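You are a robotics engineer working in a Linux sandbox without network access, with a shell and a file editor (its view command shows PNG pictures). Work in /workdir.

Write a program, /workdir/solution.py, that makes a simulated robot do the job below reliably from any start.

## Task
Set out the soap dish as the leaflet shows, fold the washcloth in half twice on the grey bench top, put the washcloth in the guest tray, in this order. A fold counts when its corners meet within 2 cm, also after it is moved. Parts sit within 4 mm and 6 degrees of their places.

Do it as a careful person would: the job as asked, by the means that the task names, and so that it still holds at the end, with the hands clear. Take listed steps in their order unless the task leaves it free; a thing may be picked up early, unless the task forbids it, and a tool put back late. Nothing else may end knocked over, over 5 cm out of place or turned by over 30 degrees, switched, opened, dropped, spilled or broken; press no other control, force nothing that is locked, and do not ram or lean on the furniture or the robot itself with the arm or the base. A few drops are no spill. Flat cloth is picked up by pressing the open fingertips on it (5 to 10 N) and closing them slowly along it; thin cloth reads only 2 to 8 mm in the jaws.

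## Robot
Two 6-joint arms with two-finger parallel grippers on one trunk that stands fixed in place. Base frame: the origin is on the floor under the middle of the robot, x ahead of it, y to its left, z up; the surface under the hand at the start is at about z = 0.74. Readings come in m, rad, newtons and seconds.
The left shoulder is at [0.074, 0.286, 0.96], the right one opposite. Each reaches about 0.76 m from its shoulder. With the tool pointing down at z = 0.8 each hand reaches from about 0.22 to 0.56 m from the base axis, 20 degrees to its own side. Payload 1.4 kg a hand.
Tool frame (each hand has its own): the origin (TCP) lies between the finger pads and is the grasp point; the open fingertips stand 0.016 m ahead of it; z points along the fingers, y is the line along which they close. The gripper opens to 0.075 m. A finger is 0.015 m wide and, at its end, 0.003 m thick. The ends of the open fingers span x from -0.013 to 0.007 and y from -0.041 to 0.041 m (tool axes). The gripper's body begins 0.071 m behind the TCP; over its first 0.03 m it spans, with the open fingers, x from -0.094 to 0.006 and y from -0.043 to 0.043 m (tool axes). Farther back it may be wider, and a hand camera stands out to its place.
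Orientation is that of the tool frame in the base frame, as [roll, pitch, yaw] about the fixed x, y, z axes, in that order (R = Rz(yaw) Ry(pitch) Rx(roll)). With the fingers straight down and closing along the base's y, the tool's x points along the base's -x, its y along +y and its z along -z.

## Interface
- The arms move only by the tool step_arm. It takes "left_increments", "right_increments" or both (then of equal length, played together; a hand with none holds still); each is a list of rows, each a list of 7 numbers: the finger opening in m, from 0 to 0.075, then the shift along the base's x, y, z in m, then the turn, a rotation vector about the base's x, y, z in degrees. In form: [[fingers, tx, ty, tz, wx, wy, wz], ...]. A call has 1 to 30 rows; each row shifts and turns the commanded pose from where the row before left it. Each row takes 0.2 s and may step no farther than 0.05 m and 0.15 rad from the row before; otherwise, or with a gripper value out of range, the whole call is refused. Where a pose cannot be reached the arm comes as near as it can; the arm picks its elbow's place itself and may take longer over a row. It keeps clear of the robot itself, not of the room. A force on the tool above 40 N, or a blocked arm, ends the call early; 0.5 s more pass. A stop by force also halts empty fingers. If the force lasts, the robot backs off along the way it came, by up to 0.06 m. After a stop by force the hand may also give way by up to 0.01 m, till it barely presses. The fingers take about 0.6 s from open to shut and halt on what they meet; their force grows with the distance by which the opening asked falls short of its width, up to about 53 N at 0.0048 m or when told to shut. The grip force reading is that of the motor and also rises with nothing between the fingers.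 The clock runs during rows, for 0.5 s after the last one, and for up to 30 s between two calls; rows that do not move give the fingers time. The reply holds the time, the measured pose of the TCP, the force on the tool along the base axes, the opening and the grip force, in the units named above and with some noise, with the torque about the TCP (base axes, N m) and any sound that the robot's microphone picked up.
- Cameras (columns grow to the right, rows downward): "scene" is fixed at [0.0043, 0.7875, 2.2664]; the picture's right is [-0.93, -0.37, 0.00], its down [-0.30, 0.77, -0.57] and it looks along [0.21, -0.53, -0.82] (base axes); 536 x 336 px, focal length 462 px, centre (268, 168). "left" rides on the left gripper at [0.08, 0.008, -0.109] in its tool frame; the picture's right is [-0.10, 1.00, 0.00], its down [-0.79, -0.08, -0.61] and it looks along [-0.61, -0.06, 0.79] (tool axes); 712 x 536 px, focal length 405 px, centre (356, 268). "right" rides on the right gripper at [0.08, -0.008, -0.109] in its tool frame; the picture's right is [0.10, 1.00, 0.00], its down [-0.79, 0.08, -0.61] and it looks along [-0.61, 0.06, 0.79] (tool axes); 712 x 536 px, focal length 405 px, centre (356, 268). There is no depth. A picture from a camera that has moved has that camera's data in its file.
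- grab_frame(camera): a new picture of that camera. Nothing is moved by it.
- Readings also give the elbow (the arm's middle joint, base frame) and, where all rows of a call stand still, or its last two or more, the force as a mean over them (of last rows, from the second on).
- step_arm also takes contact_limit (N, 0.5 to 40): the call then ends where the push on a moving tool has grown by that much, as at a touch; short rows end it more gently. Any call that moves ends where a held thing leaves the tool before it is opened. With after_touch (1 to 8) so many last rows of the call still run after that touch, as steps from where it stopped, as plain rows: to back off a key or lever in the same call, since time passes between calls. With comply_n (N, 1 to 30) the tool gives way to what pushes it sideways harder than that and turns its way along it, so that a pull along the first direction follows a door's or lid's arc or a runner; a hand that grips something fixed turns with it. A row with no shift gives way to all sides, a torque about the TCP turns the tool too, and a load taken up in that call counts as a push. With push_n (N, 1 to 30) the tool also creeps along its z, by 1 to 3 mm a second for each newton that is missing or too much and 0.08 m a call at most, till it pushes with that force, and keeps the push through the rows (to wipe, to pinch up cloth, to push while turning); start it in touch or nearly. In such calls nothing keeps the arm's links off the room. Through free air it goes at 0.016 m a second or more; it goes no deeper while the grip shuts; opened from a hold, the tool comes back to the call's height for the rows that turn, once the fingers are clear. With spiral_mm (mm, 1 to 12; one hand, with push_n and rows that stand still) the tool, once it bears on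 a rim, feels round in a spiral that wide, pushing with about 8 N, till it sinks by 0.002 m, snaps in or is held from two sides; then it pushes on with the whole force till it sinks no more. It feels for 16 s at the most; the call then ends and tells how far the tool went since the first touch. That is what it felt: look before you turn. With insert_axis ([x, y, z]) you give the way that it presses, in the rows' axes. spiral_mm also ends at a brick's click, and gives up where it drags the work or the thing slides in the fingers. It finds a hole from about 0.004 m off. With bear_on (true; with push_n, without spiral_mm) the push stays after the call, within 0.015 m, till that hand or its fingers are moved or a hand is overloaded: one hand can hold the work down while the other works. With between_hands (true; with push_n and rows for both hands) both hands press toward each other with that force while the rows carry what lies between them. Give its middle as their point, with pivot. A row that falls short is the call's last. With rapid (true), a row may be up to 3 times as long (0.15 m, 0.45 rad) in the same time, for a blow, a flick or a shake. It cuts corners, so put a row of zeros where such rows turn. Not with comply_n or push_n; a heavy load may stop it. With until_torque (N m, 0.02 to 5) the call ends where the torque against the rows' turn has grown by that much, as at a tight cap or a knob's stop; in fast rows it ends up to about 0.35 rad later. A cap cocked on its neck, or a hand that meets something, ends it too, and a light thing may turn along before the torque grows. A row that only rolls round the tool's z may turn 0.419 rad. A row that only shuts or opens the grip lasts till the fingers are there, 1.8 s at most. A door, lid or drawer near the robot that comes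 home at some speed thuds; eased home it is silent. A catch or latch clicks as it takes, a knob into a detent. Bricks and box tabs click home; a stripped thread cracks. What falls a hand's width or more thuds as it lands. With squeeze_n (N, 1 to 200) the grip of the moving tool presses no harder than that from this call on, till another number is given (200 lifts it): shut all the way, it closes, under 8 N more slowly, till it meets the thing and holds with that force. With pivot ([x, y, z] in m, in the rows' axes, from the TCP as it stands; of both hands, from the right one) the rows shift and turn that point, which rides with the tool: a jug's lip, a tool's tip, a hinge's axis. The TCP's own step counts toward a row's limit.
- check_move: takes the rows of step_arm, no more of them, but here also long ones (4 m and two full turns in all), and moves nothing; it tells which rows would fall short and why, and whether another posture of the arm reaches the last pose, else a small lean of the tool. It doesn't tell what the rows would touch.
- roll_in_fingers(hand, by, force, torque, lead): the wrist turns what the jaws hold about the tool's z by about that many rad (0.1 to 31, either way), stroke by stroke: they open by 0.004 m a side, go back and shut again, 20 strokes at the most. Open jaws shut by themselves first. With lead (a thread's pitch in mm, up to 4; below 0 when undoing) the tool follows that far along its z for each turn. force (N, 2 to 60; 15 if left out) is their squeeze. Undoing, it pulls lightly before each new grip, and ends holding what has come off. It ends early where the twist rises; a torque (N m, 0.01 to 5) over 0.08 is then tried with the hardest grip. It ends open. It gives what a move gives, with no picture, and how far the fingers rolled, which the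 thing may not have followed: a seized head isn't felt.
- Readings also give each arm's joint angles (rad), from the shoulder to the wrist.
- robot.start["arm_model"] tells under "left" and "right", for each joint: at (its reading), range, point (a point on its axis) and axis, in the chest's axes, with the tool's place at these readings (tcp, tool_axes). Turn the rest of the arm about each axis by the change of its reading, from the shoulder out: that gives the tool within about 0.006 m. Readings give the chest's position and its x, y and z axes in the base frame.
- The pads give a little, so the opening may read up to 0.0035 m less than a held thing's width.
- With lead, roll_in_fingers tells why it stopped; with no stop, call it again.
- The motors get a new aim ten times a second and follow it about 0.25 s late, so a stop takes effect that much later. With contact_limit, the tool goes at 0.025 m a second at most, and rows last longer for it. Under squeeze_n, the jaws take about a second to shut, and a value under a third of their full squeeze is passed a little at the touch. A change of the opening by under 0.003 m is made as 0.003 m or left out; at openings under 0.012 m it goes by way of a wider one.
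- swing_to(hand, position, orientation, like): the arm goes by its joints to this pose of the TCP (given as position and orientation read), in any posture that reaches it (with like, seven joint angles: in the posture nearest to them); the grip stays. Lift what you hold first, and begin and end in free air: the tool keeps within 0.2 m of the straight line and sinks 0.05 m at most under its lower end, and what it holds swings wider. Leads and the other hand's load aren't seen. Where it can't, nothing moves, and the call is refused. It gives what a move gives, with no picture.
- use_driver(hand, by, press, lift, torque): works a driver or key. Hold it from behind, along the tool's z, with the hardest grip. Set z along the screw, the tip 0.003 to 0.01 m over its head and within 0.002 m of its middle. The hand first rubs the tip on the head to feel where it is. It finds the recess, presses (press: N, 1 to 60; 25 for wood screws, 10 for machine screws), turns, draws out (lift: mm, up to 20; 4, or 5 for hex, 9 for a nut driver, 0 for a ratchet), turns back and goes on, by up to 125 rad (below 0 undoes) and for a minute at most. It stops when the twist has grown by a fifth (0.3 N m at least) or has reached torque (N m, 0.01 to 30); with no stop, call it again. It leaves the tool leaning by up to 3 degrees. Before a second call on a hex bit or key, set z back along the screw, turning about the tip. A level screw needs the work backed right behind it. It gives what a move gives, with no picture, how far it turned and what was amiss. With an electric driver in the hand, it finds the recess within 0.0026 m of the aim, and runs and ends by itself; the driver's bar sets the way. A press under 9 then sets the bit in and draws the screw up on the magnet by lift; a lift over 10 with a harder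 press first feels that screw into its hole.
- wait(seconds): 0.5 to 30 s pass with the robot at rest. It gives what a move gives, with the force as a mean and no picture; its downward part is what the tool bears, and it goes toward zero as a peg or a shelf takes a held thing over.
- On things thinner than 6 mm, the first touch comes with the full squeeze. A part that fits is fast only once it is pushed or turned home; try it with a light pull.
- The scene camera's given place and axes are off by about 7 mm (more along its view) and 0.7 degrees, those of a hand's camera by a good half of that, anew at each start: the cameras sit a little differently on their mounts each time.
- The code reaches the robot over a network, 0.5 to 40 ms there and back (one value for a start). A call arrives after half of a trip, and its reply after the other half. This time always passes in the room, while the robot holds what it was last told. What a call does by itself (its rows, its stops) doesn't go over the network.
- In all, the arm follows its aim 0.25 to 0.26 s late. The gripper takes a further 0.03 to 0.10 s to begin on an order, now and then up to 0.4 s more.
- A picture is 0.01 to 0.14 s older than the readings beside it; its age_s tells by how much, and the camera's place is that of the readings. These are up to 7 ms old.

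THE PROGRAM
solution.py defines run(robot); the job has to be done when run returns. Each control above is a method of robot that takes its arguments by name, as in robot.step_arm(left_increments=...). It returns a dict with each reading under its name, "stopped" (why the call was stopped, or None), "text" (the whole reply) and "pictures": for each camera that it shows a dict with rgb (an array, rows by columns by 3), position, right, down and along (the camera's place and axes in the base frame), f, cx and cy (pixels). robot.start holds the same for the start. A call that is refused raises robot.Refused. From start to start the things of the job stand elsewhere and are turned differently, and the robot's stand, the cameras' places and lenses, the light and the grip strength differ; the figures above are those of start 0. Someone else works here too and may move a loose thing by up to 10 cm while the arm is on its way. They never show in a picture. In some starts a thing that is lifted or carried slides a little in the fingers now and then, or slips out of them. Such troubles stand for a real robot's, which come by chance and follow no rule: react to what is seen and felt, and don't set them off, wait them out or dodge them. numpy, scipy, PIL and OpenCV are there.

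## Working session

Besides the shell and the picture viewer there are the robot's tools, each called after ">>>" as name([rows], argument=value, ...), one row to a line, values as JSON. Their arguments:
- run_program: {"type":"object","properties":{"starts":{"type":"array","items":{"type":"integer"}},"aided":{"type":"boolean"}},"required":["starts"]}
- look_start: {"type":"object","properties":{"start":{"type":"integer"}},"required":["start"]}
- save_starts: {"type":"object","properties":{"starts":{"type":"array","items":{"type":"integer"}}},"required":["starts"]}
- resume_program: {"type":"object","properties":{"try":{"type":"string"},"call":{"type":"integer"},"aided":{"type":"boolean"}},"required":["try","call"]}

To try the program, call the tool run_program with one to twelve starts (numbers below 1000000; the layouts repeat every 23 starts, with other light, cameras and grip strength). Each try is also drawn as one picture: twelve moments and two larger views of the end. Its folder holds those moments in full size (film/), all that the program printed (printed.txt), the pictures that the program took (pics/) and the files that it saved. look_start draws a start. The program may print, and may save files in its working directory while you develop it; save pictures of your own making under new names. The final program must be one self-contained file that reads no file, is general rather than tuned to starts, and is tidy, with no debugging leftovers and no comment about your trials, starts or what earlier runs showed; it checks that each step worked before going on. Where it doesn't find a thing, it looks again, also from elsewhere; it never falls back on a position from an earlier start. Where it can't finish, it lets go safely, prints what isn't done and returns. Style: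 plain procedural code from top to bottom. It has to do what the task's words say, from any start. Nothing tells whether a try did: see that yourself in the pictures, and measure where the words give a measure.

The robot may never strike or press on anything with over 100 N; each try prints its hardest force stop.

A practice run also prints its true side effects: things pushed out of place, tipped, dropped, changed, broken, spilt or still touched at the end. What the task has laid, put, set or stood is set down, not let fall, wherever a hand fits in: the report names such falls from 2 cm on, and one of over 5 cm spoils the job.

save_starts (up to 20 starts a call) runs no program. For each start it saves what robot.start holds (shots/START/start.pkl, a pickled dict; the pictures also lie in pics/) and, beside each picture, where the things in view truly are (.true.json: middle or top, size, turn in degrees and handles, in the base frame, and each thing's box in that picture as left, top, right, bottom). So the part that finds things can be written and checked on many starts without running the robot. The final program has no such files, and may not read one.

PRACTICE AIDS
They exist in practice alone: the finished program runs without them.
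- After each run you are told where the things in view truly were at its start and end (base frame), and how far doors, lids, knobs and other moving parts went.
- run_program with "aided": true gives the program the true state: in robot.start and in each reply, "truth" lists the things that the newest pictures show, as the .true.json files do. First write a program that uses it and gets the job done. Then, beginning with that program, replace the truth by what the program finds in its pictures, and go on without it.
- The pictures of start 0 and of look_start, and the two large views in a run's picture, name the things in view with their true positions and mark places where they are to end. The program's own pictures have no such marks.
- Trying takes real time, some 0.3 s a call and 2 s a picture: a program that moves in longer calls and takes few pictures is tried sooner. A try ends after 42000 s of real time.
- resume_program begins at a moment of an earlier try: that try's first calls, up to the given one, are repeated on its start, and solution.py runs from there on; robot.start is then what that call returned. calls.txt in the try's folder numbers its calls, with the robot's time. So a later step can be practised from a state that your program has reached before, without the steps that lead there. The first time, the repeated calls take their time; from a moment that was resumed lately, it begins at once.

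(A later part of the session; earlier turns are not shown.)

View /workdir/view/m.png

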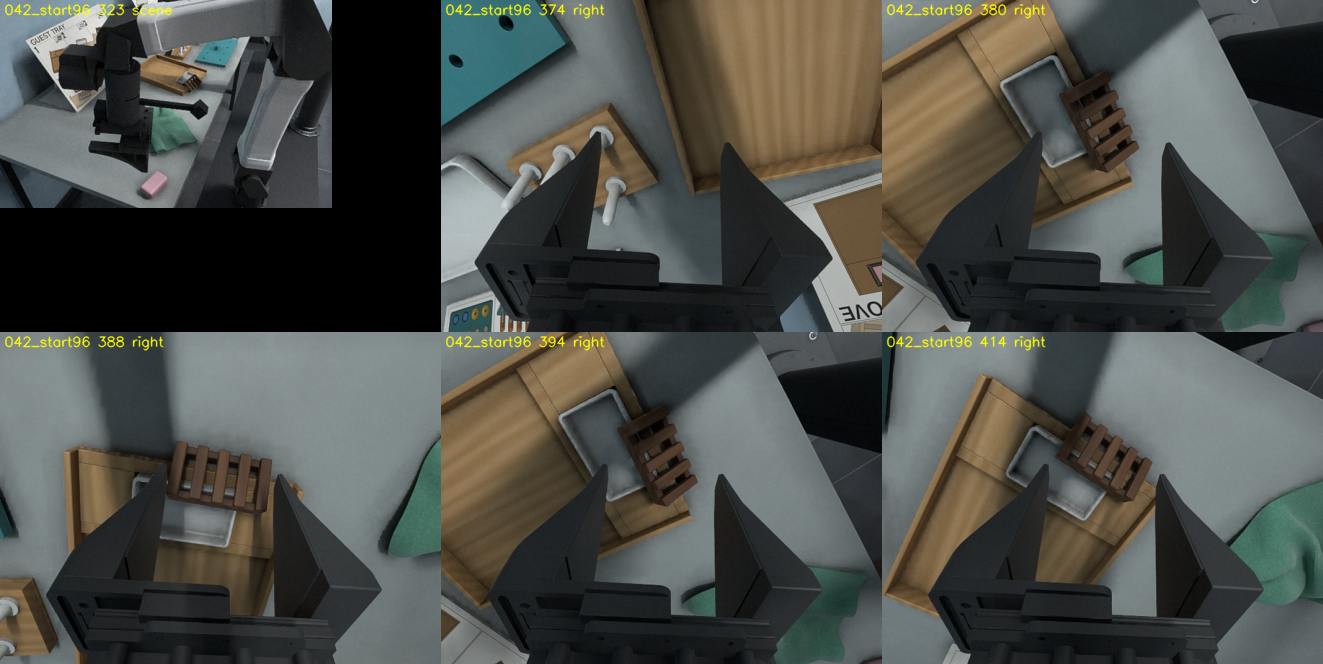

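```bash
cd /workdir; ls; wc -l src/*.py dev/e17.py; cat dev/e17.py
```

```text
__pycache__
dev
pics
runs
shots
solution.py
src
src_before_031
src_before_032
src_before_041
src_before_042
src_before_043
start0
view
   417 src/10_arm.py
   483 src/20_see.py
   183 src/30_survey.py
   546 src/40_parts.py
   758 src/50_cloth.py
    55 src/60_job.py
    80 dev/e17.py
  2522 total
exec(open('/workdir/dev/e16.py').read().split('def run(robot)')[0])
CAP = 84 * 60
def corner_looks(box, level=0.0):
    ARM['right']['grip'] = 0.0
    c = np.r_[true_cloth().mean(0)[:2], BENCH_Z + 0.012]
    go_look('right', c, 0.18, 0.0, -15 * DEG, above=12 * DEG); dbg('LOOK top')
    go_look('right', c, 0.18, 1.2, 10 * DEG, above=6 * DEG, floor=0.8); dbg('LOOK side')
def lay_on_bench(box, T):
    way = -Y; middle = np.r_[0.405, np.clip(box['pose'][0][1], 0.03, 0.12), BENCH_Z] + 0.009 * np.cross(UP, way)
    path = ((-0.06, 0.2, 10), (-0.05, 0.15, T), (-0.05, 0.112, T), (-0.008, 0.068, T), (0.022, 0.046, 50), (0.04, 0.026, 42))
    stops = [edge_grip("right", middle + along * way + up * UP, -way, tilt) for along, up, tilt in path]
    dbg('misses', [round(apart(tip_pose("right", lifted_joints("right", s["right"])), s["right"]) / 0.06 / DEG) for s in stops])
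    glide(stops[:1], 0.016, rest=3)
    glide(stops[1:], 0.011)
    dbg("laid", pinch_log(stops[-1]), look('right') and '', corner_log("laid"))
    release(["right"], 0.03)
    TRY['AX'] = np.eye(3)
def shift_now():
    look('scene'); c = true_cloth()[TRY['ORDER']] @ TRY['AX'] * 1000
    xy = max(np.linalg.norm((a - b)[:2]) for a in c for b in c)
    return f"s{(c[2, 1] + c[3, 1] - c[0, 1] - c[1, 1]) / 2:.0f},x{(c[2, 0] + c[3, 0] - c[0, 0] - c[1, 0]) / 2:.0f},i{(c[1, 0] + c[2, 0] - c[0, 0] - c[3, 0]) / 2:.0f}={xy:.0f}"
STARTS = [115, 116, 117, 118, 119, 120, 121, 122, 123, 124, 125, 126]
def experiment(robot):
    set_up(robot); k = STARTS.index(start_number())
    TRY['arc'] = (0.82, 0.38, 45) if k % 2 == 0 else (0.98, 0.36, 48); LINE.append('arc' + 'LH'[k % 2])
    TRY['T'] = 64 if k // 2 % 2 == 0 else 76
    survey(); checkpoint('survey')
    for name in PARTS:
        if not set_out(name): LINE.append('no ' + name); return
        checkpoint(name)
    checkpoint('parts')
    box = fold_twice()
    if not box: return
    LINE.append(shift_now()); corner_looks(box)
    stowed = put_in_tray(box); checkpoint('stowed'); LINE.append(f"T{TRY['T']} " + shift_now()); corner_looks(box)
def run(robot)')[0])
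CAP = 84 * 60
def corner_looks(box, level=0.0):
    ARM['right']['grip'] = 0.0
    c = np.r_[true_cloth().mean(0)[:2], BENCH_Z + 0.012]
    go_look('right', c, 0.18, 0.0, -15 * DEG, above=12 * DEG); dbg('LOOK top')
    go_look('right', c, 0.18, 1.2, 10 * DEG, above=6 * DEG, floor=0.8); dbg('LOOK side')
def lay_on_bench(box, T):
    way = -Y; middle = np.r_[0.405, np.clip(box['pose'][0][1], 0.03, 0.12), BENCH_Z] + 0.009 * np.cross(UP, way)
    path = ((-0.06, 0.2, 10), (-0.05, 0.15, T), (-0.05, 0.112, T), (-0.008, 0.068, T), (0.022, 0.046, 50), (0.04, 0.026, 42))
    stops = [edge_grip("right", middle + along * way + up * UP, -way, tilt) for along, up, tilt in path]
    dbg('misses', [round(apart(tip_pose("right", lifted_joints("right", s["right"])), s["right"]) / 0.06 / DEG) for s in stops])
    glide(stops[:1], 0.016, rest=3)
    glide(stops[1:], 0.011)
    dbg("laid", pinch_log(stops[-1]), look('right') and '', corner_log("laid"))
    release(["right"], 0.03)
    TRY['AX'] = np.eye(3)
def shift_now():
    look('scene'); c = true_cloth()[TRY['ORDER']] @ TRY['AX'] * 1000
    xy = max(np.linalg.norm((a - b)[:2]) for a in c for b in c)
    return f"s{(c[2, 1] + c[3, 1] - c[0, 1] - c[1, 1]) / 2:.0f},x{(c[2, 0] + c[3, 0] - c[0, 0] - c[1, 0]) / 2:.0f},i{(c[1, 0] + c[2, 0] - c[0, 0] - c[3, 0]) / 2:.0f}={xy:.0f}"
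STARTS = [115, 116, 117, 118, 119, 120, 121, 122, 123, 124, 125, 126]
def experiment(robot):
    set_up(robot); k = STARTS.index(start_number())
    TRY['arc'] = (0.82, 0.38, 45) if k % 2 == 0 else (0.98, 0.36, 48); LINE.append('arc' + 'LH'[k % 2])
    survey(); checkpoint('survey')
    box = fold_twice()
    if not box: return
    LINE.append(shift_now()); corner_looks(box)
    for T in ((64, 80) if k // 2 % 2 == 0 else (80, 64)):
        if not take_folded(box):
            box = box_of(find_cloth(2), 0.0)
            if not take_folded(box): return
        lay_on_bench(box, T); corner_log(f'bench{T}'); LINE.append(f'T{T} ' + shift_now())
        park('right'); box = box_of(look_at_cloth(np.r_[0.405, np.clip(box['pose'][0][1], 0.03, 0.12), BENCH_Z], 2), 0.0)
        corner_looks(box)
    find_tray_with('right')
    if take_folded(box):
        lay_in_tray(); corner_log('stowed'); LINE.append('tray ' + shift_now()); cloth_at_tray(); corner_looks(box)
def run(robot):
    try: experiment(Proxy(robot))
    except TimeUp: LINE.append('time up')
    except Exception: dbg(traceback.format_exc()); LINE.append('EXC')
    LINE.append(f'wall {(time.time() - _WALL) / 60:.0f}')
    dbg('SUMMARY', *LINE); print(*LINE)
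```

```bash
cd /workdir; cat src/50_cloth.py
```

```text
# ------------------------------------------------------------------ seeing the cloth

SIDE = 0.272    # of the cloth when it lies flat
FINE = 0.001    # cell of its outline
BLUNT = 12      # the cost of taking a place on the outline that is no corner

# By the number of its folds: the size of the cloth's outline; how far that size, its sides and its corners
# may be off; and the level of its edge.
FOLDED_SIZE = np.array([(0.275, 0.275), (0.140, 0.281), (0.144, 0.136)])
FOLDED_PLAY = np.array([(0.011, 0.011, 0.008, 0.011), (0.005, 0.013, 0.013, 0.015), (0.011, 0.0075, 0.011, 0.014)])
EDGE_LEVEL = (0.002, 0.006, 0.012)


def cloth_outline(views, middle, level=0.002, span=0.3):
    """The outline of the green patch near middle that all the views agree on: points 1 mm apart,
    anticlockwise, and for each whether it is the cloth's own edge and not that of a view."""
    grid = grid_over(middle[:2] - span, middle[:2] + span, FINE)
    green, seen = np.ones(grid.shape[:2], bool), np.zeros(grid.shape[:2], bool)
    for view in views:
        view = view | {"blind": ndimage.maximum_filter(view["blind"], 15)}
        tone, shown = from_above(view, cv2.blur(shade(view, GREEN), (3, 3)), BENCH_Z + level, grid)
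        green &= (tone > 0.27) | (shown == 0)
        seen |= shown > 0
    mask = cv2.morphologyEx((green & seen).astype(np.uint8), cv2.MORPH_CLOSE, np.ones((3, 3)))
    _, labels, stats, centres = cv2.connectedComponentsWithStats(cv2.morphologyEx(mask, cv2.MORPH_OPEN, np.ones((3, 3))))
    pieces = (stats[:, cv2.CC_STAT_AREA] > 800) & (np.linalg.norm(centres * FINE - span, axis=1) < 0.2)
    mask = (pieces[labels] & (labels > 0)).astype(np.uint8)
    if not mask.any():
        return None
    mask |= cv2.fillConvexPoly(0 * mask, cv2.convexHull(cv2.findNonZero(mask)), 1) & ~seen
    contour = max(cv2.findContours(mask, cv2.RETR_EXTERNAL, cv2.CHAIN_APPROX_NONE)[0], key=cv2.contourArea)
    if cv2.contourArea(contour) * FINE ** 2 < 0.004:
        return None
    columns, rows = contour[::-1 if cv2.contourArea(contour, True) > 0 else 1, 0].T
    points = ndimage.gaussian_filter1d(grid[rows, columns], 1.0, axis=0, mode="wrap")
    along = np.cumsum(np.linalg.norm(points - np.roll(points, 1, 0), axis=1))
    even = np.searchsorted(along, np.arange(0, along[-1], FINE))
    sure = ndimage.minimum_filter(seen, 7, mode="constant")[rows, columns]
    return {"points": points[even], "sure": sure[even], "area": cv2.contourArea(contour) * FINE ** 2,
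            "middle": np.r_[(points.min(0) + points.max(0)) / 2, BENCH_Z]}


def grip_points(outline):
    """The outline's corners, and some places between them: for each its index and place, its heading into
    the cloth, and how unlike a square's corner it is."""
    points = outline["points"] @ [1, 1j]
    legs = {count: (np.roll(points, -count) - points, np.roll(points, count) - points) for count in (12, 32)}
    near, far = (np.angle(behind / (ahead + 1e-9)) % (2 * np.pi) for ahead, behind in legs.values())
    costs = (np.maximum(near - 95 * DEG, 0) / (15 * DEG)) ** 2 + ((far - 90 * DEG) / (25 * DEG)) ** 2
    sharp = (near + far == ndimage.minimum_filter1d(near + far, 41, mode="wrap")) & (np.maximum(near, far) < 135 * DEG)
    blunt = (np.arange(len(points)) % 30 == 0) & (far < 190 * DEG) & ~ndimage.maximum_filter1d(sharp, 41, mode="wrap")
    usable = ndimage.minimum_filter1d(outline["sure"], 25, mode="wrap") & (bench_margin(outline["points"]) > -0.005)
    return [{"index": i, "place": np.r_[outline["points"][i], BENCH_Z], "inwards": np.angle(legs[32][0][i]) + far[i] / 2,
             "cost": min(costs[i], 7) if sharp[i] else BLUNT} for i in np.flatnonzero((sharp | blunt) & usable)]


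def edge_cost(outline, first, second):
    """How unlike one of the cloth's edges the outline is, from one grip point anticlockwise to another."""
    points = np.roll(outline["points"] @ [1, 1j], -first["index"])
    points = points[:(second["index"] - first["index"]) % len(points) + 1] - points[0]
    bulge, excess = (points / np.exp(1j * np.angle(points[-1]))).imag, len(points) * FINE - SIDE - 0.008
    better, worse = sorted([first["cost"], second["cost"]])
    return max(120 * excess, -10 * excess) - 28 * bulge.min() + 90 * bulge.max() + 0.6 * better + 0.5 * worse


def box_of(outline, yaw=0.0):
    """The four straight sides that follow an outline, as a box whose x axis is near yaw: its pose, size and
    corners (near right, far right, far left, near left), and how far the outline strays from it."""
    points = outline["points"]
    angle = cv2.minAreaRect((points * 1000).astype(np.float32))[2] * DEG
    axes = yaw_matrix(yaw + wrap(angle - yaw, np.pi / 2))[:2, :2]
    local = points @ axes
    low, high = local.min(0), local.max(0)
    lines = {}
    for axis in (0, 1):
        inner = outline["sure"] & (abs(local[:, 1 - axis] - (low + high)[1 - axis] / 2) < 0.42 * (high - low)[1 - axis])
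        for end, edge in ((-1, low[axis]), (1, high[axis])):
            side = local[inner & (abs(local[:, axis] - edge) < 0.25 * (high - low)[axis])]
            lines[axis, end] = np.polyfit(side[:, 1 - axis], side[:, axis], 1) if len(side) > 30 else (0.0, edge)
    corners = []
    for sx, sy in ((-1, -1), (1, -1), (1, 1), (-1, 1)):
        (a, b), (c, d) = lines[0, sx], lines[1, sy]
        corners.append(axes @ np.linalg.solve([[1, -a], [-c, 1]], [b, d]))
    corners = np.c_[corners, np.full(4, BENCH_Z)]
    along, across = np.array([[-1, 1, 1, -1], [-1, -1, 1, 1]]) @ corners / 2
    both = unit(along) + unit(np.cross(across, UP))
    strays = [abs(cv2.pointPolygonTest(corners[:, :2].astype(np.float32), point, True))
              for point in points[outline["sure"]].tolist()]
    return {"pose": (corners.mean(0), yaw_matrix(np.arctan2(both[1], both[0]))), "corners": corners,
            "size": np.linalg.norm([along, across], axis=1), "stray": max(strays, default=1.0),
            "gaps": np.linalg.norm(points - corners[:, None, :2], axis=2).min(1)}


def lies_folded(box, folds, slack=1.0):
    """Whether a box is that of the cloth with so many neat folds."""
    return (np.r_[abs(box["size"] - FOLDED_SIZE[folds]), box["stray"], box["gaps"].max()] < slack * FOLDED_PLAY[folds]).all()


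def look_at_cloth(middle, folds):
    """The cloth's outline in pictures from both hands, with the fingers shut and out of the way."""
    for _ in range(3):
        views = []
        for hand in HANDS:
            ARM[hand]["grip"] = 0.0
            views.append(go_look(hand, np.r_[middle[:2], BENCH_Z], 0.42 - 0.05 * folds, lean=-25 * DEG, above=(5 + 4 * folds) * DEG))
        outline = cloth_outline([view for view in views if view], middle, EDGE_LEVEL[folds])
        if not outline or np.linalg.norm((outline["middle"] - middle)[:2]) < 0.06:
            break
        middle = outline["middle"]
    dbg("BOX", folds, bx(outline and box_of(outline)), outline and outline["area"] / SIDE ** 2, cloth_log(f"look {folds}"))
    return outline


def find_cloth(folds=0):
    """Looks for the cloth where the fixed camera shows it, and then all over the bench."""
    for hand in HANDS:
        park(hand)
    middle = work_place()
    rough = cloth_outline([look("scene")], middle, span=0.36)
    for place in ([rough["middle"]] if rough else []) + [middle, middle - 0.15 * Y, middle + 0.15 * Y]:
        outline = look_at_cloth(place, folds)
        if outline:
            return outline
    return None


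def work_place():
    """The middle of the part of the bench that both hands reach and that has room for the flat cloth."""
    position, axes = THINGS["tray"]
    tray_edge = position[1] + abs(axes[1, :2]) @ SHAPES["tray"]["size"][:2] / 2
    y = min(max(0.02, tray_edge + SIDE / 2 + 0.04), BENCH["left"] - SIDE / 2 - 0.03)
    return np.array([max(BENCH["front"] + 0.165, 0.41), y, BENCH_Z])


def fold_place():
    """Where the middle of the first fold is laid down, with the rest of the cloth beyond it."""
    return np.array([max(BENCH["front"] + 0.05, 0.345), work_place()[1], BENCH_Z])


# ------------------------------------------------------------------ handling the cloth

def clears_stand(hand, pose):
    """Whether the hand's camera and wrist keep ahead of the robot's own stand, or above it."""
    tcp, joints, _ = chain(hand, joints_for(hand, [pose])[0][0])
    camera = tcp[0] + tcp[1] @ (ARM[hand]["camera"][0] + TIP)
    return (camera[0] > 0.2 or camera[2] > 0.885) and (joints[3, 0] > 0.19 or joints[3, 2] > 0.93)


def pinch_pose(hand, point, yaw, least=10 * DEG):
    """The fingertips' pose for a pinch at this point, leaning as little as the reach allows; or None."""
    for lean in [*np.arange(least, 33 * DEG, 2 * DEG), 4 * DEG]:
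        pose = point, tool_axes(yaw, lean)
        if in_reach(hand, [pose, raised(pose, 0.06)], 0.06) and clears_stand(hand, pose):
            return pose
    return None


def glide(stops, step=0.02, **options):
    """Takes the fingertips through these poses without a halt, tipping the tools where the reach needs it.
    If the call is cut short, they go on from where they are."""
    last, paths = {hand: hand_pose(hand) for hand in stops[0]}, {hand: [] for hand in stops[0]}
    for stop in stops:
        count = 1 + int(max(apart(last[hand], pose, 0.18) for hand, pose in stop.items()) / step)
        for hand, pose in stop.items():
            paths[hand] += [lifted_joints(hand, between(last[hand], pose, (i + 1) / count)) for i in range(count)]
        last = stop
    for _ in range(3):
        if follow(paths, **options):
            break
        reached = sum(np.linalg.norm(path - ARM[hand]["q"], axis=1) for hand, path in paths.items()).argmin()
        paths = {hand: path[reached:] for hand, path in paths.items()}


def shifted(poses, shift):
    return {hand: (pose[0] + shift, pose[1]) for hand, pose in poses.items()}


def holds_cloth(hands):
    return all(ARM[hand]["width"] > 0.001 for hand in hands)


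def hover_over(hand, pose, opening, level=0.002, height=0.06):
    """Goes over a place where the cloth is to be pinched, and gives its outline as seen from there."""
    ARM[hand]["grip"] = opening
    travel(hand, raised(pose, height), 0.84)
    return cloth_outline([still_look(hand)], pose[0], level)


def poise(poses):
    """Brings the fingertips to these poses with care that both stand equally high."""
    move(poses, 0.012)
    for slack in (0.0015, 0.0015, 0.0018, 0.0022, 0.003):
        off = {hand: joints_for(hand, [pose])[0] for hand, pose in poses.items() if apart(hand_pose(hand), pose, 0.12) > slack}
        if off:
            follow(off)


def shut_slowly(hands):
    widths = {hand: min(ARM[hand]["width"], ARM[hand]["grip"]) for hand in hands}
    steps = np.arange(1, 3 + max(max(widths.values()) - 0.012, 0) // 0.004) * 0.004
    return send({hand: still_rows(list(np.where(width - steps > 0.0119, width - steps, 0.0)) + [0.0, 0.0])
                 for hand, width in widths.items()}, squeeze_n=200)


def pinch(poses, thickness=0.003, force=7):
    """Presses the open fingertips on the cloth and closes them slowly along it."""
    poise(shifted(poses, (thickness + 0.007) * UP))
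    dbg("over", pinch_log(poses))
    move(shifted(poses, (thickness - 0.002) * UP), 0.005, touching=True)
    for _ in range(3):
        press(poses, force)
        dbg("pressed", pinch_log(poses))
        if shut_slowly(poses):
            break
    dbg("closed", pinch_log(poses))
    for hand in poses:
        ARM[hand]["grip"] = 0.0
    return holds_cloth(poses)


def release(hands, opening=0.03):
    """Opens the fingers on cloth that lies on something, and draws them back clear of it."""
    for hand in hands:
        ARM[hand]["grip"] = opening
    for _ in range(2):
        if send({hand: still_rows([opening] * 3) for hand in hands}):
            break
    poses = {hand: hand_pose(hand) for hand in hands}
    glide([{hand: (pose[0] + 0.06 * UP - 0.07 * pose[1][:, 2] * [1, 1, 0], pose[1]) for hand, pose in poses.items()}], 0.014)


def drape(ends, way, path):
    """Lays down cloth that hangs from the hands, so that it trails behind them. They go along way to the
    poses ends; path tells how far before and how high over these they pass."""
    stops = [shifted(ends, height * UP - before * way) for before, height in path]
    glide(stops[:1], rest=3)
    dbg("hanging", cloth_log("hanging"), [ps(hand_pose(hand)) for hand in ends])
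    glide(stops[1:], 0.015)
    dbg("draped", pinch_log(stops[-1]), cloth_log("draped"))
    held = holds_cloth(ends)
    release(ends)
    return held


def path_onto_bench(length, thickness):
    """A path for drape that drags the lower edge a good way, so that no corner stays tucked under."""
    return [(length + 0.1, length + 0.038), (length + 0.06, length - 0.004), (length, length - 0.032),
            (0.04, 0.04), (0.0, 0.008 + thickness)]


# ------------------------------------------------------------------ spreading the cloth

def corner_grip(hand, corner, way):
    """How to pinch a corner so that it lies untwisted once the hands have drawn the cloth along way:
    the cost, pose and opening of the pinch and the hand's last heading; None if out of reach."""
    side, opening = 1 if hand == "left" else -1, 0.03 if corner["cost"] < BLUNT else 0.045
    for cost, across in enumerate(np.array([45, 70, -45, 90, 20, 0, -20]) * DEG):   # best across an edge
        twist, last = side * way[0] * across, 90 * DEG + way[0] * (45 * DEG - across)
        inset = 0.022 + 0.003 * abs(np.sin(2 * twist)) + (opening / 2 - 0.018) * np.sin(twist) ** 2
        point = corner["place"] + inset * heading(corner["inwards"] - 10 * DEG * np.sin(2 * twist))
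        pose = last < 120 * DEG and pinch_pose(hand, point, corner["inwards"] + twist)
        if pose:
            return {"cost": 0.3 * cost, "pose": pose, "opening": opening, "last": -side * np.clip(last, 40 * DEG, 90 * DEG)}
    return None


def arm_points(hand, pose):
    """Points along the forearm and round the hand, with the fingertips at this pose."""
    joints = chain(hand, joints_for(hand, [pose])[0][0])[1]
    body = pose[0] + np.array([(0, 0, 0), (-0.06, 0, -0.1), (0.06, 0, -0.12)]) @ pose[1].T
    return np.r_[np.linspace(joints[2], joints[3], 5), joints[4:], body]


def out_of_the_way(left, right):
    """The left hand's pose, leant away and moved aside as little as leaves room for a pinch by the right hand."""
    taken = np.r_[arm_points("right", right), arm_points("right", raised(right, 0.06))]
    points = np.linspace(left[0], np.r_[right[0][:2], left[0][2]] + 0.22 * Y, 11)
    poses = [left] + [(point, tool_axes(-80 * DEG, 38 * DEG)) for point in points]
    return next((pose for pose in poses if in_reach("left", [pose]) and clears_stand("left", pose)
                 and cdist(arm_points("left", pose), taken).min() > 0.125), poses[-1])


def blame_on(point, doubts):
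    """doubts lists places with what counts against taking them."""
    return sum(blame for place, blame in doubts if np.linalg.norm(point["place"] - place) < 0.03)
< truncated lines 288-436 >
...and, box):
    """The pose for a pinch at the middle of the box's left or right side."""
    side = 1 if hand == "left" else -1
    axes = box["pose"][1]
    point = box["corners"][[2, 3] if hand == "left" else [0, 1]].mean(0) + axes @ [0.0073 - side * 0.0013, -side * 0.02, 0]
    return pinch_pose(hand, point, yaw_of(axes) - side * np.pi / 2, 12 * DEG)


def pinch_sides(box, opening):
    poses = {}
    for hand in HANDS:
        pose = side_grip(hand, box)
        seen = pose and box_near(hover_over(hand, pose, opening), box)
        poses[hand] = seen and side_grip(hand, seen)
        if not poses[hand]:
            return None
    dbg("fold 1 at", [ps(p) for p in poses.values()])
    if pinch(poses):
        dbg("pinched", cloth_log("pinched"), look("left") and look("right") and "")
        return poses
    return release(HANDS)


def fold_first(box):
    """Pinches the flat cloth at the middle of both sides, lifts it till the halves hang together, and lays it down."""
    opening = 0.05
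    poses = pinch_sides(box, opening)
    if not poses:
        return False
    length = SIDE / 2 - opening / 2 + 0.003
    glide([shifted(poses, (length + 0.038) * UP)])
    half = np.linalg.norm(poses["left"][0] - poses["right"][0]) / 2 + 0.001
    middle = fold_place()
    ends = {hand: tipped((middle + side * half * Y, tool_axes(-side * np.pi / 2, 12 * DEG)), X, 30 * DEG)
            for hand, side in zip(HANDS, (1, -1))}
    return drape(ends, -X, path_onto_bench(length, 0.006))


def slide(hand, grip, frame, goal, thickness):
    """Presses the open fingertips on the cloth and slides it, so that frame comes to goal."""
    ARM[hand]["grip"] = 0.07
    travel(hand, raised(grip, 0.05), 0.84)
    poise({hand: raised(grip, thickness + 0.007)})
    move({hand: raised(grip, thickness - 0.002)}, 0.005, touching=True)
    press([hand], 3)
    held = compose(inverse(frame), raised(grip, hand_pose(hand)[0][2] - grip[0][2]))
    beyond = goal[0] + 0.014 * unit(goal[0] - frame[0]), goal[1]
    count = 2 + int(apart(frame, beyond, 0.1) / 0.008)
    poses = [compose(between(frame, beyond, (i + 1) / count), held) for i in range(count)]
    dbg("slide room", joints_for(hand, poses)[1].min())
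    follow({hand: [lifted_joints(hand, pose) for pose in poses]}, push=3)
    back_off(hand, 0.06)


def over_the_edge(box):
    """Slides the strip till its left end stands out over the bench's edge, and gives its box there."""
    for _ in range(5):
        box = close_box("left", box, 1)
        if not box:
            return None
        axes, end, edge = box["pose"][1], box["corners"][[2, 3]].mean(0), BENCH["left"]
        dbg("overhang", end[1] - edge, edge)
        if 0.015 < end[1] - edge < 0.025 and abs(yaw_of(axes)) < 6 * DEG and abs(end[0] - fold_place()[0] - 0.055) < 0.02:
            return box
        goal = flat_pose(fold_place()[0] + 0.055, edge + 0.0215 - box["size"][1] / 2, BENCH_Z, 0)
        slide("left", (end - 0.065 * axes[:, 1], axes @ tool_axes(-np.pi / 2, 5 * DEG)), box["pose"], goal, 0.006)
        box = box | {"pose": goal}
    return None


def take_end(point, way):
    """Shuts the left hand on both layers of the strip's end at this point. Gives the tool's axes as they would be
    without the tilt, or None if it got nothing."""
    for tilt, lean in product(np.array([55, 50, 45]) * DEG, np.array([10, 15, 20, 25]) * DEG):
        upright = tool_axes(np.arctan2(way[0], -way[1]), lean)
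        grip = tipped((point + 0.005 * UP, upright), way, tilt)
        if in_reach("left", [grip, (grip[0] - 0.05 * way, grip[1])], 0.08):
            break
    dbg("end grip", tilt / DEG, lean / DEG)
    ARM["left"]["grip"] = 0.07
    travel("left", (grip[0] - 0.05 * way + 0.01 * UP, grip[1]), 0.84)
    poise({"left": grip})
    shut_slowly(["left"])
    ARM["left"]["grip"] = 0.0
    dbg("end gripped", look("left") and "", cloth_log("gripped"))
    return upright if ARM["left"]["width"] > 0.0015 else release(["left"])


def far_corner(box, side):
    """The strip's far left (1) or far right (-1) corner, from a close look at it."""
    ahead, outwards = box["pose"][1][:, 0], side * box["pose"][1][:, 1]
    rough = box["corners"][2 if side > 0 else 1]
    inside = rough - 0.025 * (ahead + outwards)
    view = go_look("left", inside, 0.24, yaw_of(box["pose"][1]) - bearing("left", inside), -12 * DEG, above=22 * DEG)
    outline = view and cloth_outline([view], inside, EDGE_LEVEL[1], 0.15)
    if not outline:
        return rough
    local = (outline["points"][outline["sure"]] - inside[:2]) @ np.c_[ahead, outwards][:2]
    reach = [local[abs(local[:, 1 - axis]) < 0.012, axis].max(initial=0.0) for axis in (0, 1)]
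    dbg("far corner", side, rough[:2], (np.array(reach) - 0.025) * 1000, cloth_log("corner"))
    return inside + reach[0] * ahead + reach[1] * outwards if abs(np.array(reach) - 0.025).max() < 0.02 else rough


def fold_second(box):
    """Takes both layers of the strip's end where it stands out over the edge, and lays it on the other end."""
    box = over_the_edge(box)
    if not box:
        return False
    ahead, way = box["pose"][1][:, 0], -box["pose"][1][:, 1]
    last, first = far_corner(box, -1), far_corner(box, 1)
    depth = min(first[1] - BENCH["left"] - 0.003, 0.016)
    upright = take_end(first + depth * way - 0.05 * ahead, way)
    if upright is None:
        return False
    start = hand_pose("left")[0] * [1, 1, 0] + BENCH_Z * UP
    end = last + (start - first) @ ahead * ahead - (start - first) @ way * way + 0.002 * (ahead - way)
    radius = np.linalg.norm(end - start) / 2

    def at(along, height, tilt):
        return {"left": tipped(((start + end) / 2 + along * (end - start) / 2 + height * radius * UP, upright), -way, tilt * DEG)}

    glide([at(-0.97, 0.25, -45), at(-0.5, 0.72, -15), at(0, 0.85, 10), at(0.5, 0.68, 30), at(0.7, 0.52, 42)], 0.013)
    settle("left", tip_pose("left", lifted_joints("left", at(0.7, 0.52, 42)["left"])), 0.002)
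    dbg("mid", (hand_pose("left")[0] - at(0.7, 0.52, 42)["left"][0]) * 1000, first, last, start, end, look("left") and "", cloth_log("mid"))
    glide([at(*TRY.get("arc", (0.82, 0.38, 45))), at(1, 0.15, 50)], 0.01)
    dbg("end down", (hand_pose("left")[0] - at(1, 0.15, 50)["left"][0]) * 1000, look("left") and "", cloth_log("down"))
    held = holds_cloth(["left"])
    release(["left"], 0.022)
    set_grip("left", 0.05, 3)
    return held


def fold_again(outline, folds):
    """Makes the next fold of a cloth that has so many, anew if the fingers miss it. Gives its outline after that."""
    for _ in range(3):
        (fold_first, fold_second)[folds](box_of(outline))
        outline = find_cloth(folds + 1)
        if not outline or not lies_folded(box_of(outline), folds, 1.5):
            break
    return outline


def fold_twice():
    """Gives the box of the neatly folded cloth, or None. After a fold that comes out askew it begins anew."""
    outline, doubts = find_cloth(), []
    for slack in (1.0, 1.0, 1.15, 1.3, 1.5):
        outline = lay_flat(outline, doubts)
        checkpoint("flat")
        outline = outline and fold_again(outline, 0)
        checkpoint("half")
        if outline and lies_folded(box_of(outline), 1, slack):
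            outline = fold_again(outline, 1)
            checkpoint("quarter")
        if not outline:
            break
        box = box_of(outline)
        if lies_folded(box, 2, slack):
            return box
        fold_ends = box["corners"][[0, 3] if box["size"][1] > 0.2 else [0, 2, 3]]
        doubts = [(end, 6) for end in fold_ends]
    return None


# ------------------------------------------------------------------ bringing the cloth to the tray

def well_middle():
    return compose(THINGS["tray"], flat_pose(0, WELL_Y, TRAY_FLOOR, 0))[0]


def edge_grip(hand, point, inwards, tilt, opening=0.0):
    """The pose of a hand that points along inwards with one finger over the other, the lower one's tip at this point."""
    point = point + opening / 2 * (np.cos(tilt * DEG) * inwards + np.sin(tilt * DEG) * UP)
    return {hand: tipped((point, tool_axes(np.arctan2(-inwards[0], inwards[1]))), inwards, tilt * DEG)}


def grip_all_layers(hand, least):
    """Shuts the fingers on an edge of the folded cloth, and tells whether it is at least this thick."""
    shut_slowly([hand])
    ARM[hand]["grip"] = 0.0
    dbg("layers", hand, ARM[hand]["width"], look(hand) and "", corner_log(hand + " shut"))
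    return ARM[hand]["width"] > least


def take_near_side(box):
    """Slides a finger of the left hand along the bench top under the folded cloth's near side, and grips that."""
    inwards, ARM["left"]["grip"] = box["pose"][1][:, 0], 0.06
    edge = box["corners"][0] + 0.03 * box["pose"][1][:, 1]

    def at(depth, height):
        return edge_grip("left", edge + depth * inwards + height * UP, inwards, 45, 0.06)

    travel("left", at(-0.014, 0.03)["left"], 0.84)
    poise(at(-0.01, 0.01))
    move(at(-0.01, 0.001), 0.005, touching=True)
    press(["left"], 1.5)
    dbg("on bench", pinch_log(at(-0.01, 0.002)))
    level = hand_pose("left")[0][2] - at(0, 0)["left"][0][2]
    for lift in (0.0015, 0.003, 0.0045):
        goal = at(0.006, level + lift)
        move(goal, 0.005, touching=True, contact_limit=25)
        dbg("under", pinch_log(at(0.006, 0.002)), look("left") and "")
        if (goal["left"][0] - hand_pose("left")[0]) @ inwards < 0.004:
            return grip_all_layers("left", 0.006)
        move(at(-0.01, level + lift + 0.0015), 0.005, touching=True)
    return False


def take_right_side(box):
    """The left hand lifts the near side, so that the right side gapes, and lays it on a finger of the right hand."""
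    (ahead, inwards, _), low = box["pose"][1].T, hand_pose("left")
    edge = box["corners"][1] - 0.06 * ahead

    def at(depth, height, opening=0.07):
        return edge_grip("right", edge + depth * inwards + height * UP, inwards, 62, opening)

    glide([{"left": (low[0] + 0.06 * UP + 0.015 * ahead + 0.008 * inwards, low[1])}], 0.012)
    ARM["right"]["grip"] = 0.07
    travel("right", at(-0.03, 0.02)["right"], 0.84)
    poise(at(-0.012, 0.003))
    dbg("before", pinch_log(at(-0.012, 0.003)), look("right") and "", corner_log("propped"))
    if not holds_cloth(["left"]):
        return False
    move(at(0.03, 0.003), 0.007, touching=True)
    dbg("in", pinch_log(at(0.03, 0.003)), look("right") and "")
    glide([{"left": (low[0] - 0.008 * ahead, low[1])}], 0.012)
    ARM["right"]["grip"] = 0.045
    move(at(0.022, 0.006, 0.045), 0.004, touching=True)
    return grip_all_layers("right", 0.0077)


def take_folded(box):
    """Lifts the folded cloth by all four layers of its right side, which keeps their corners together."""
    right = close_box("right", box, 2)
    left = right and close_box("left", right, 2)
    if not left:
        return False
    held = take_near_side(left) and take_right_side(right)
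    release(["left"], 0.04)
    park("left")
    if not held:
        release(["right"], 0.045)
        return False
    start, inwards = hand_pose("right")[0], right["pose"][1][:, 1]
    glide([edge_grip("right", start + 0.045 * UP + 0.005 * inwards, inwards, 62),
           edge_grip("right", np.r_[(start + 0.05 * inwards)[:2], BENCH_Z + 0.205], inwards, 10)], 0.014)
    dbg("hanging", look("right") and "", corner_log("hanging"))
    return holds_cloth(["right"])


def path_into_tray():
    """The right hand's way that lowers the hanging cloth at one side of the compartment and draws it across.
    The layers stay as they lie once they touch down, so the fingers are as level by then as the soap dish allows.
    Of the four such ways it is the one that the arm follows best."""
    T = TRY.get("T", 64)
    path = ((-0.06, 0.2, 10), (-0.05, 0.15, T), (-0.05, 0.112, T), (-0.028, 0.088, T), (-0.006, 0.068, 62), (0.022, 0.046, 50), (0.04, 0.026, 42))
    plans = []
    for angle in np.arange(4) * np.pi / 2:
        way = THINGS["tray"][1] @ heading(angle)
        middle = well_middle() + 0.009 * np.cross(UP, way)
        stops = [edge_grip("right", middle + along * way + up * UP, -way, tilt) for along, up, tilt in path]
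        misses = [apart(tip_pose("right", lifted_joints("right", stop["right"])), stop["right"]) for stop in stops]
        plans.append((np.mean(misses), stops))
    dbg("ways", [round(float(p[0]) / 0.06 / DEG) for p in plans], "tray yaw", round(yaw_of(THINGS["tray"][1]) / DEG))
    return min(plans, key=lambda plan: plan[0])[1]


def lay_in_tray():
    """Lays the hanging cloth down in the compartment, and gives its heading there."""
    stops = path_into_tray()
    glide(stops[:1], 0.016, rest=3)
    if holds_cloth(["right"]):
        glide(stops[1:], 0.011)
        dbg("laid", pinch_log(stops[-1]), look("right") and "", corner_log("laid"))
    release(["right"], 0.03)
    return yaw_of(stops[-1]["right"][1])


def cloth_at_tray():
    """The cloth's outline, if it lies in the tray's compartment or half over its wall."""
    well, ARM["right"]["grip"] = well_middle(), 0.0
    views = [go_look("right", well, 0.28, swing, -15 * DEG, above=16 * DEG) for swing in (-0.4, 0.4)]
    found = measure(views[0], "tray", THINGS["tray"], 0.12)
    note_tray(found["pose"] if found else THINGS["tray"])
    well = well_middle()
    outline = cloth_outline([view for view in views if view], well, TRAY_FLOOR + EDGE_LEVEL[2], 0.17)
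    dbg("BOX tray", bx(outline and box_of(outline)), "well", well, outline and overhang(outline), cloth_log("tray"))
    return outline if outline and np.linalg.norm(outline["middle"] - well) < 0.11 else None


def overhang(outline):
    """How far the cloth stands out of the tray's compartment."""
    return abs((outline["points"] - well_middle()[:2]) @ THINGS["tray"][1][:2, :2]).max() - WELL / 2


def draw_in(outline):
    """Slides cloth that lies partly on the tray's wall to the middle of the compartment."""
    well = well_middle()
    shift = (well - outline["middle"]) * [1, 1, 0]
    point = well - shift + 0.045 * unit(shift)
    yaw = bearing("right", point)
    grip = pinch_pose("right", point, yaw + wrap(np.arctan2(shift[1], shift[0]) - yaw, np.pi), 5 * DEG)
    if grip:
        slide("right", grip, (point, LEVEL), (point + shift, LEVEL), 0.012)


def put_in_tray(box):
    """Brings the folded cloth into the tray. Gives its outline and box there, or None if it lost its shape on the way."""
    for _ in range(4):
        find_tray_with("right")
        if take_folded(box):
            yaw = lay_in_tray()
            outline = cloth_at_tray()
            for _ in range(2):
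                if outline and overhang(outline) > 0.003:
                    draw_in(outline)
                    outline = cloth_at_tray()
            if outline:
                return outline, box_of(outline, yaw)
        outline = find_cloth(2)
        box = outline and box_of(outline, yaw_of(box["pose"][1]))
        if not box or not lies_folded(box, 2, 1.5):
            break
    return None
```

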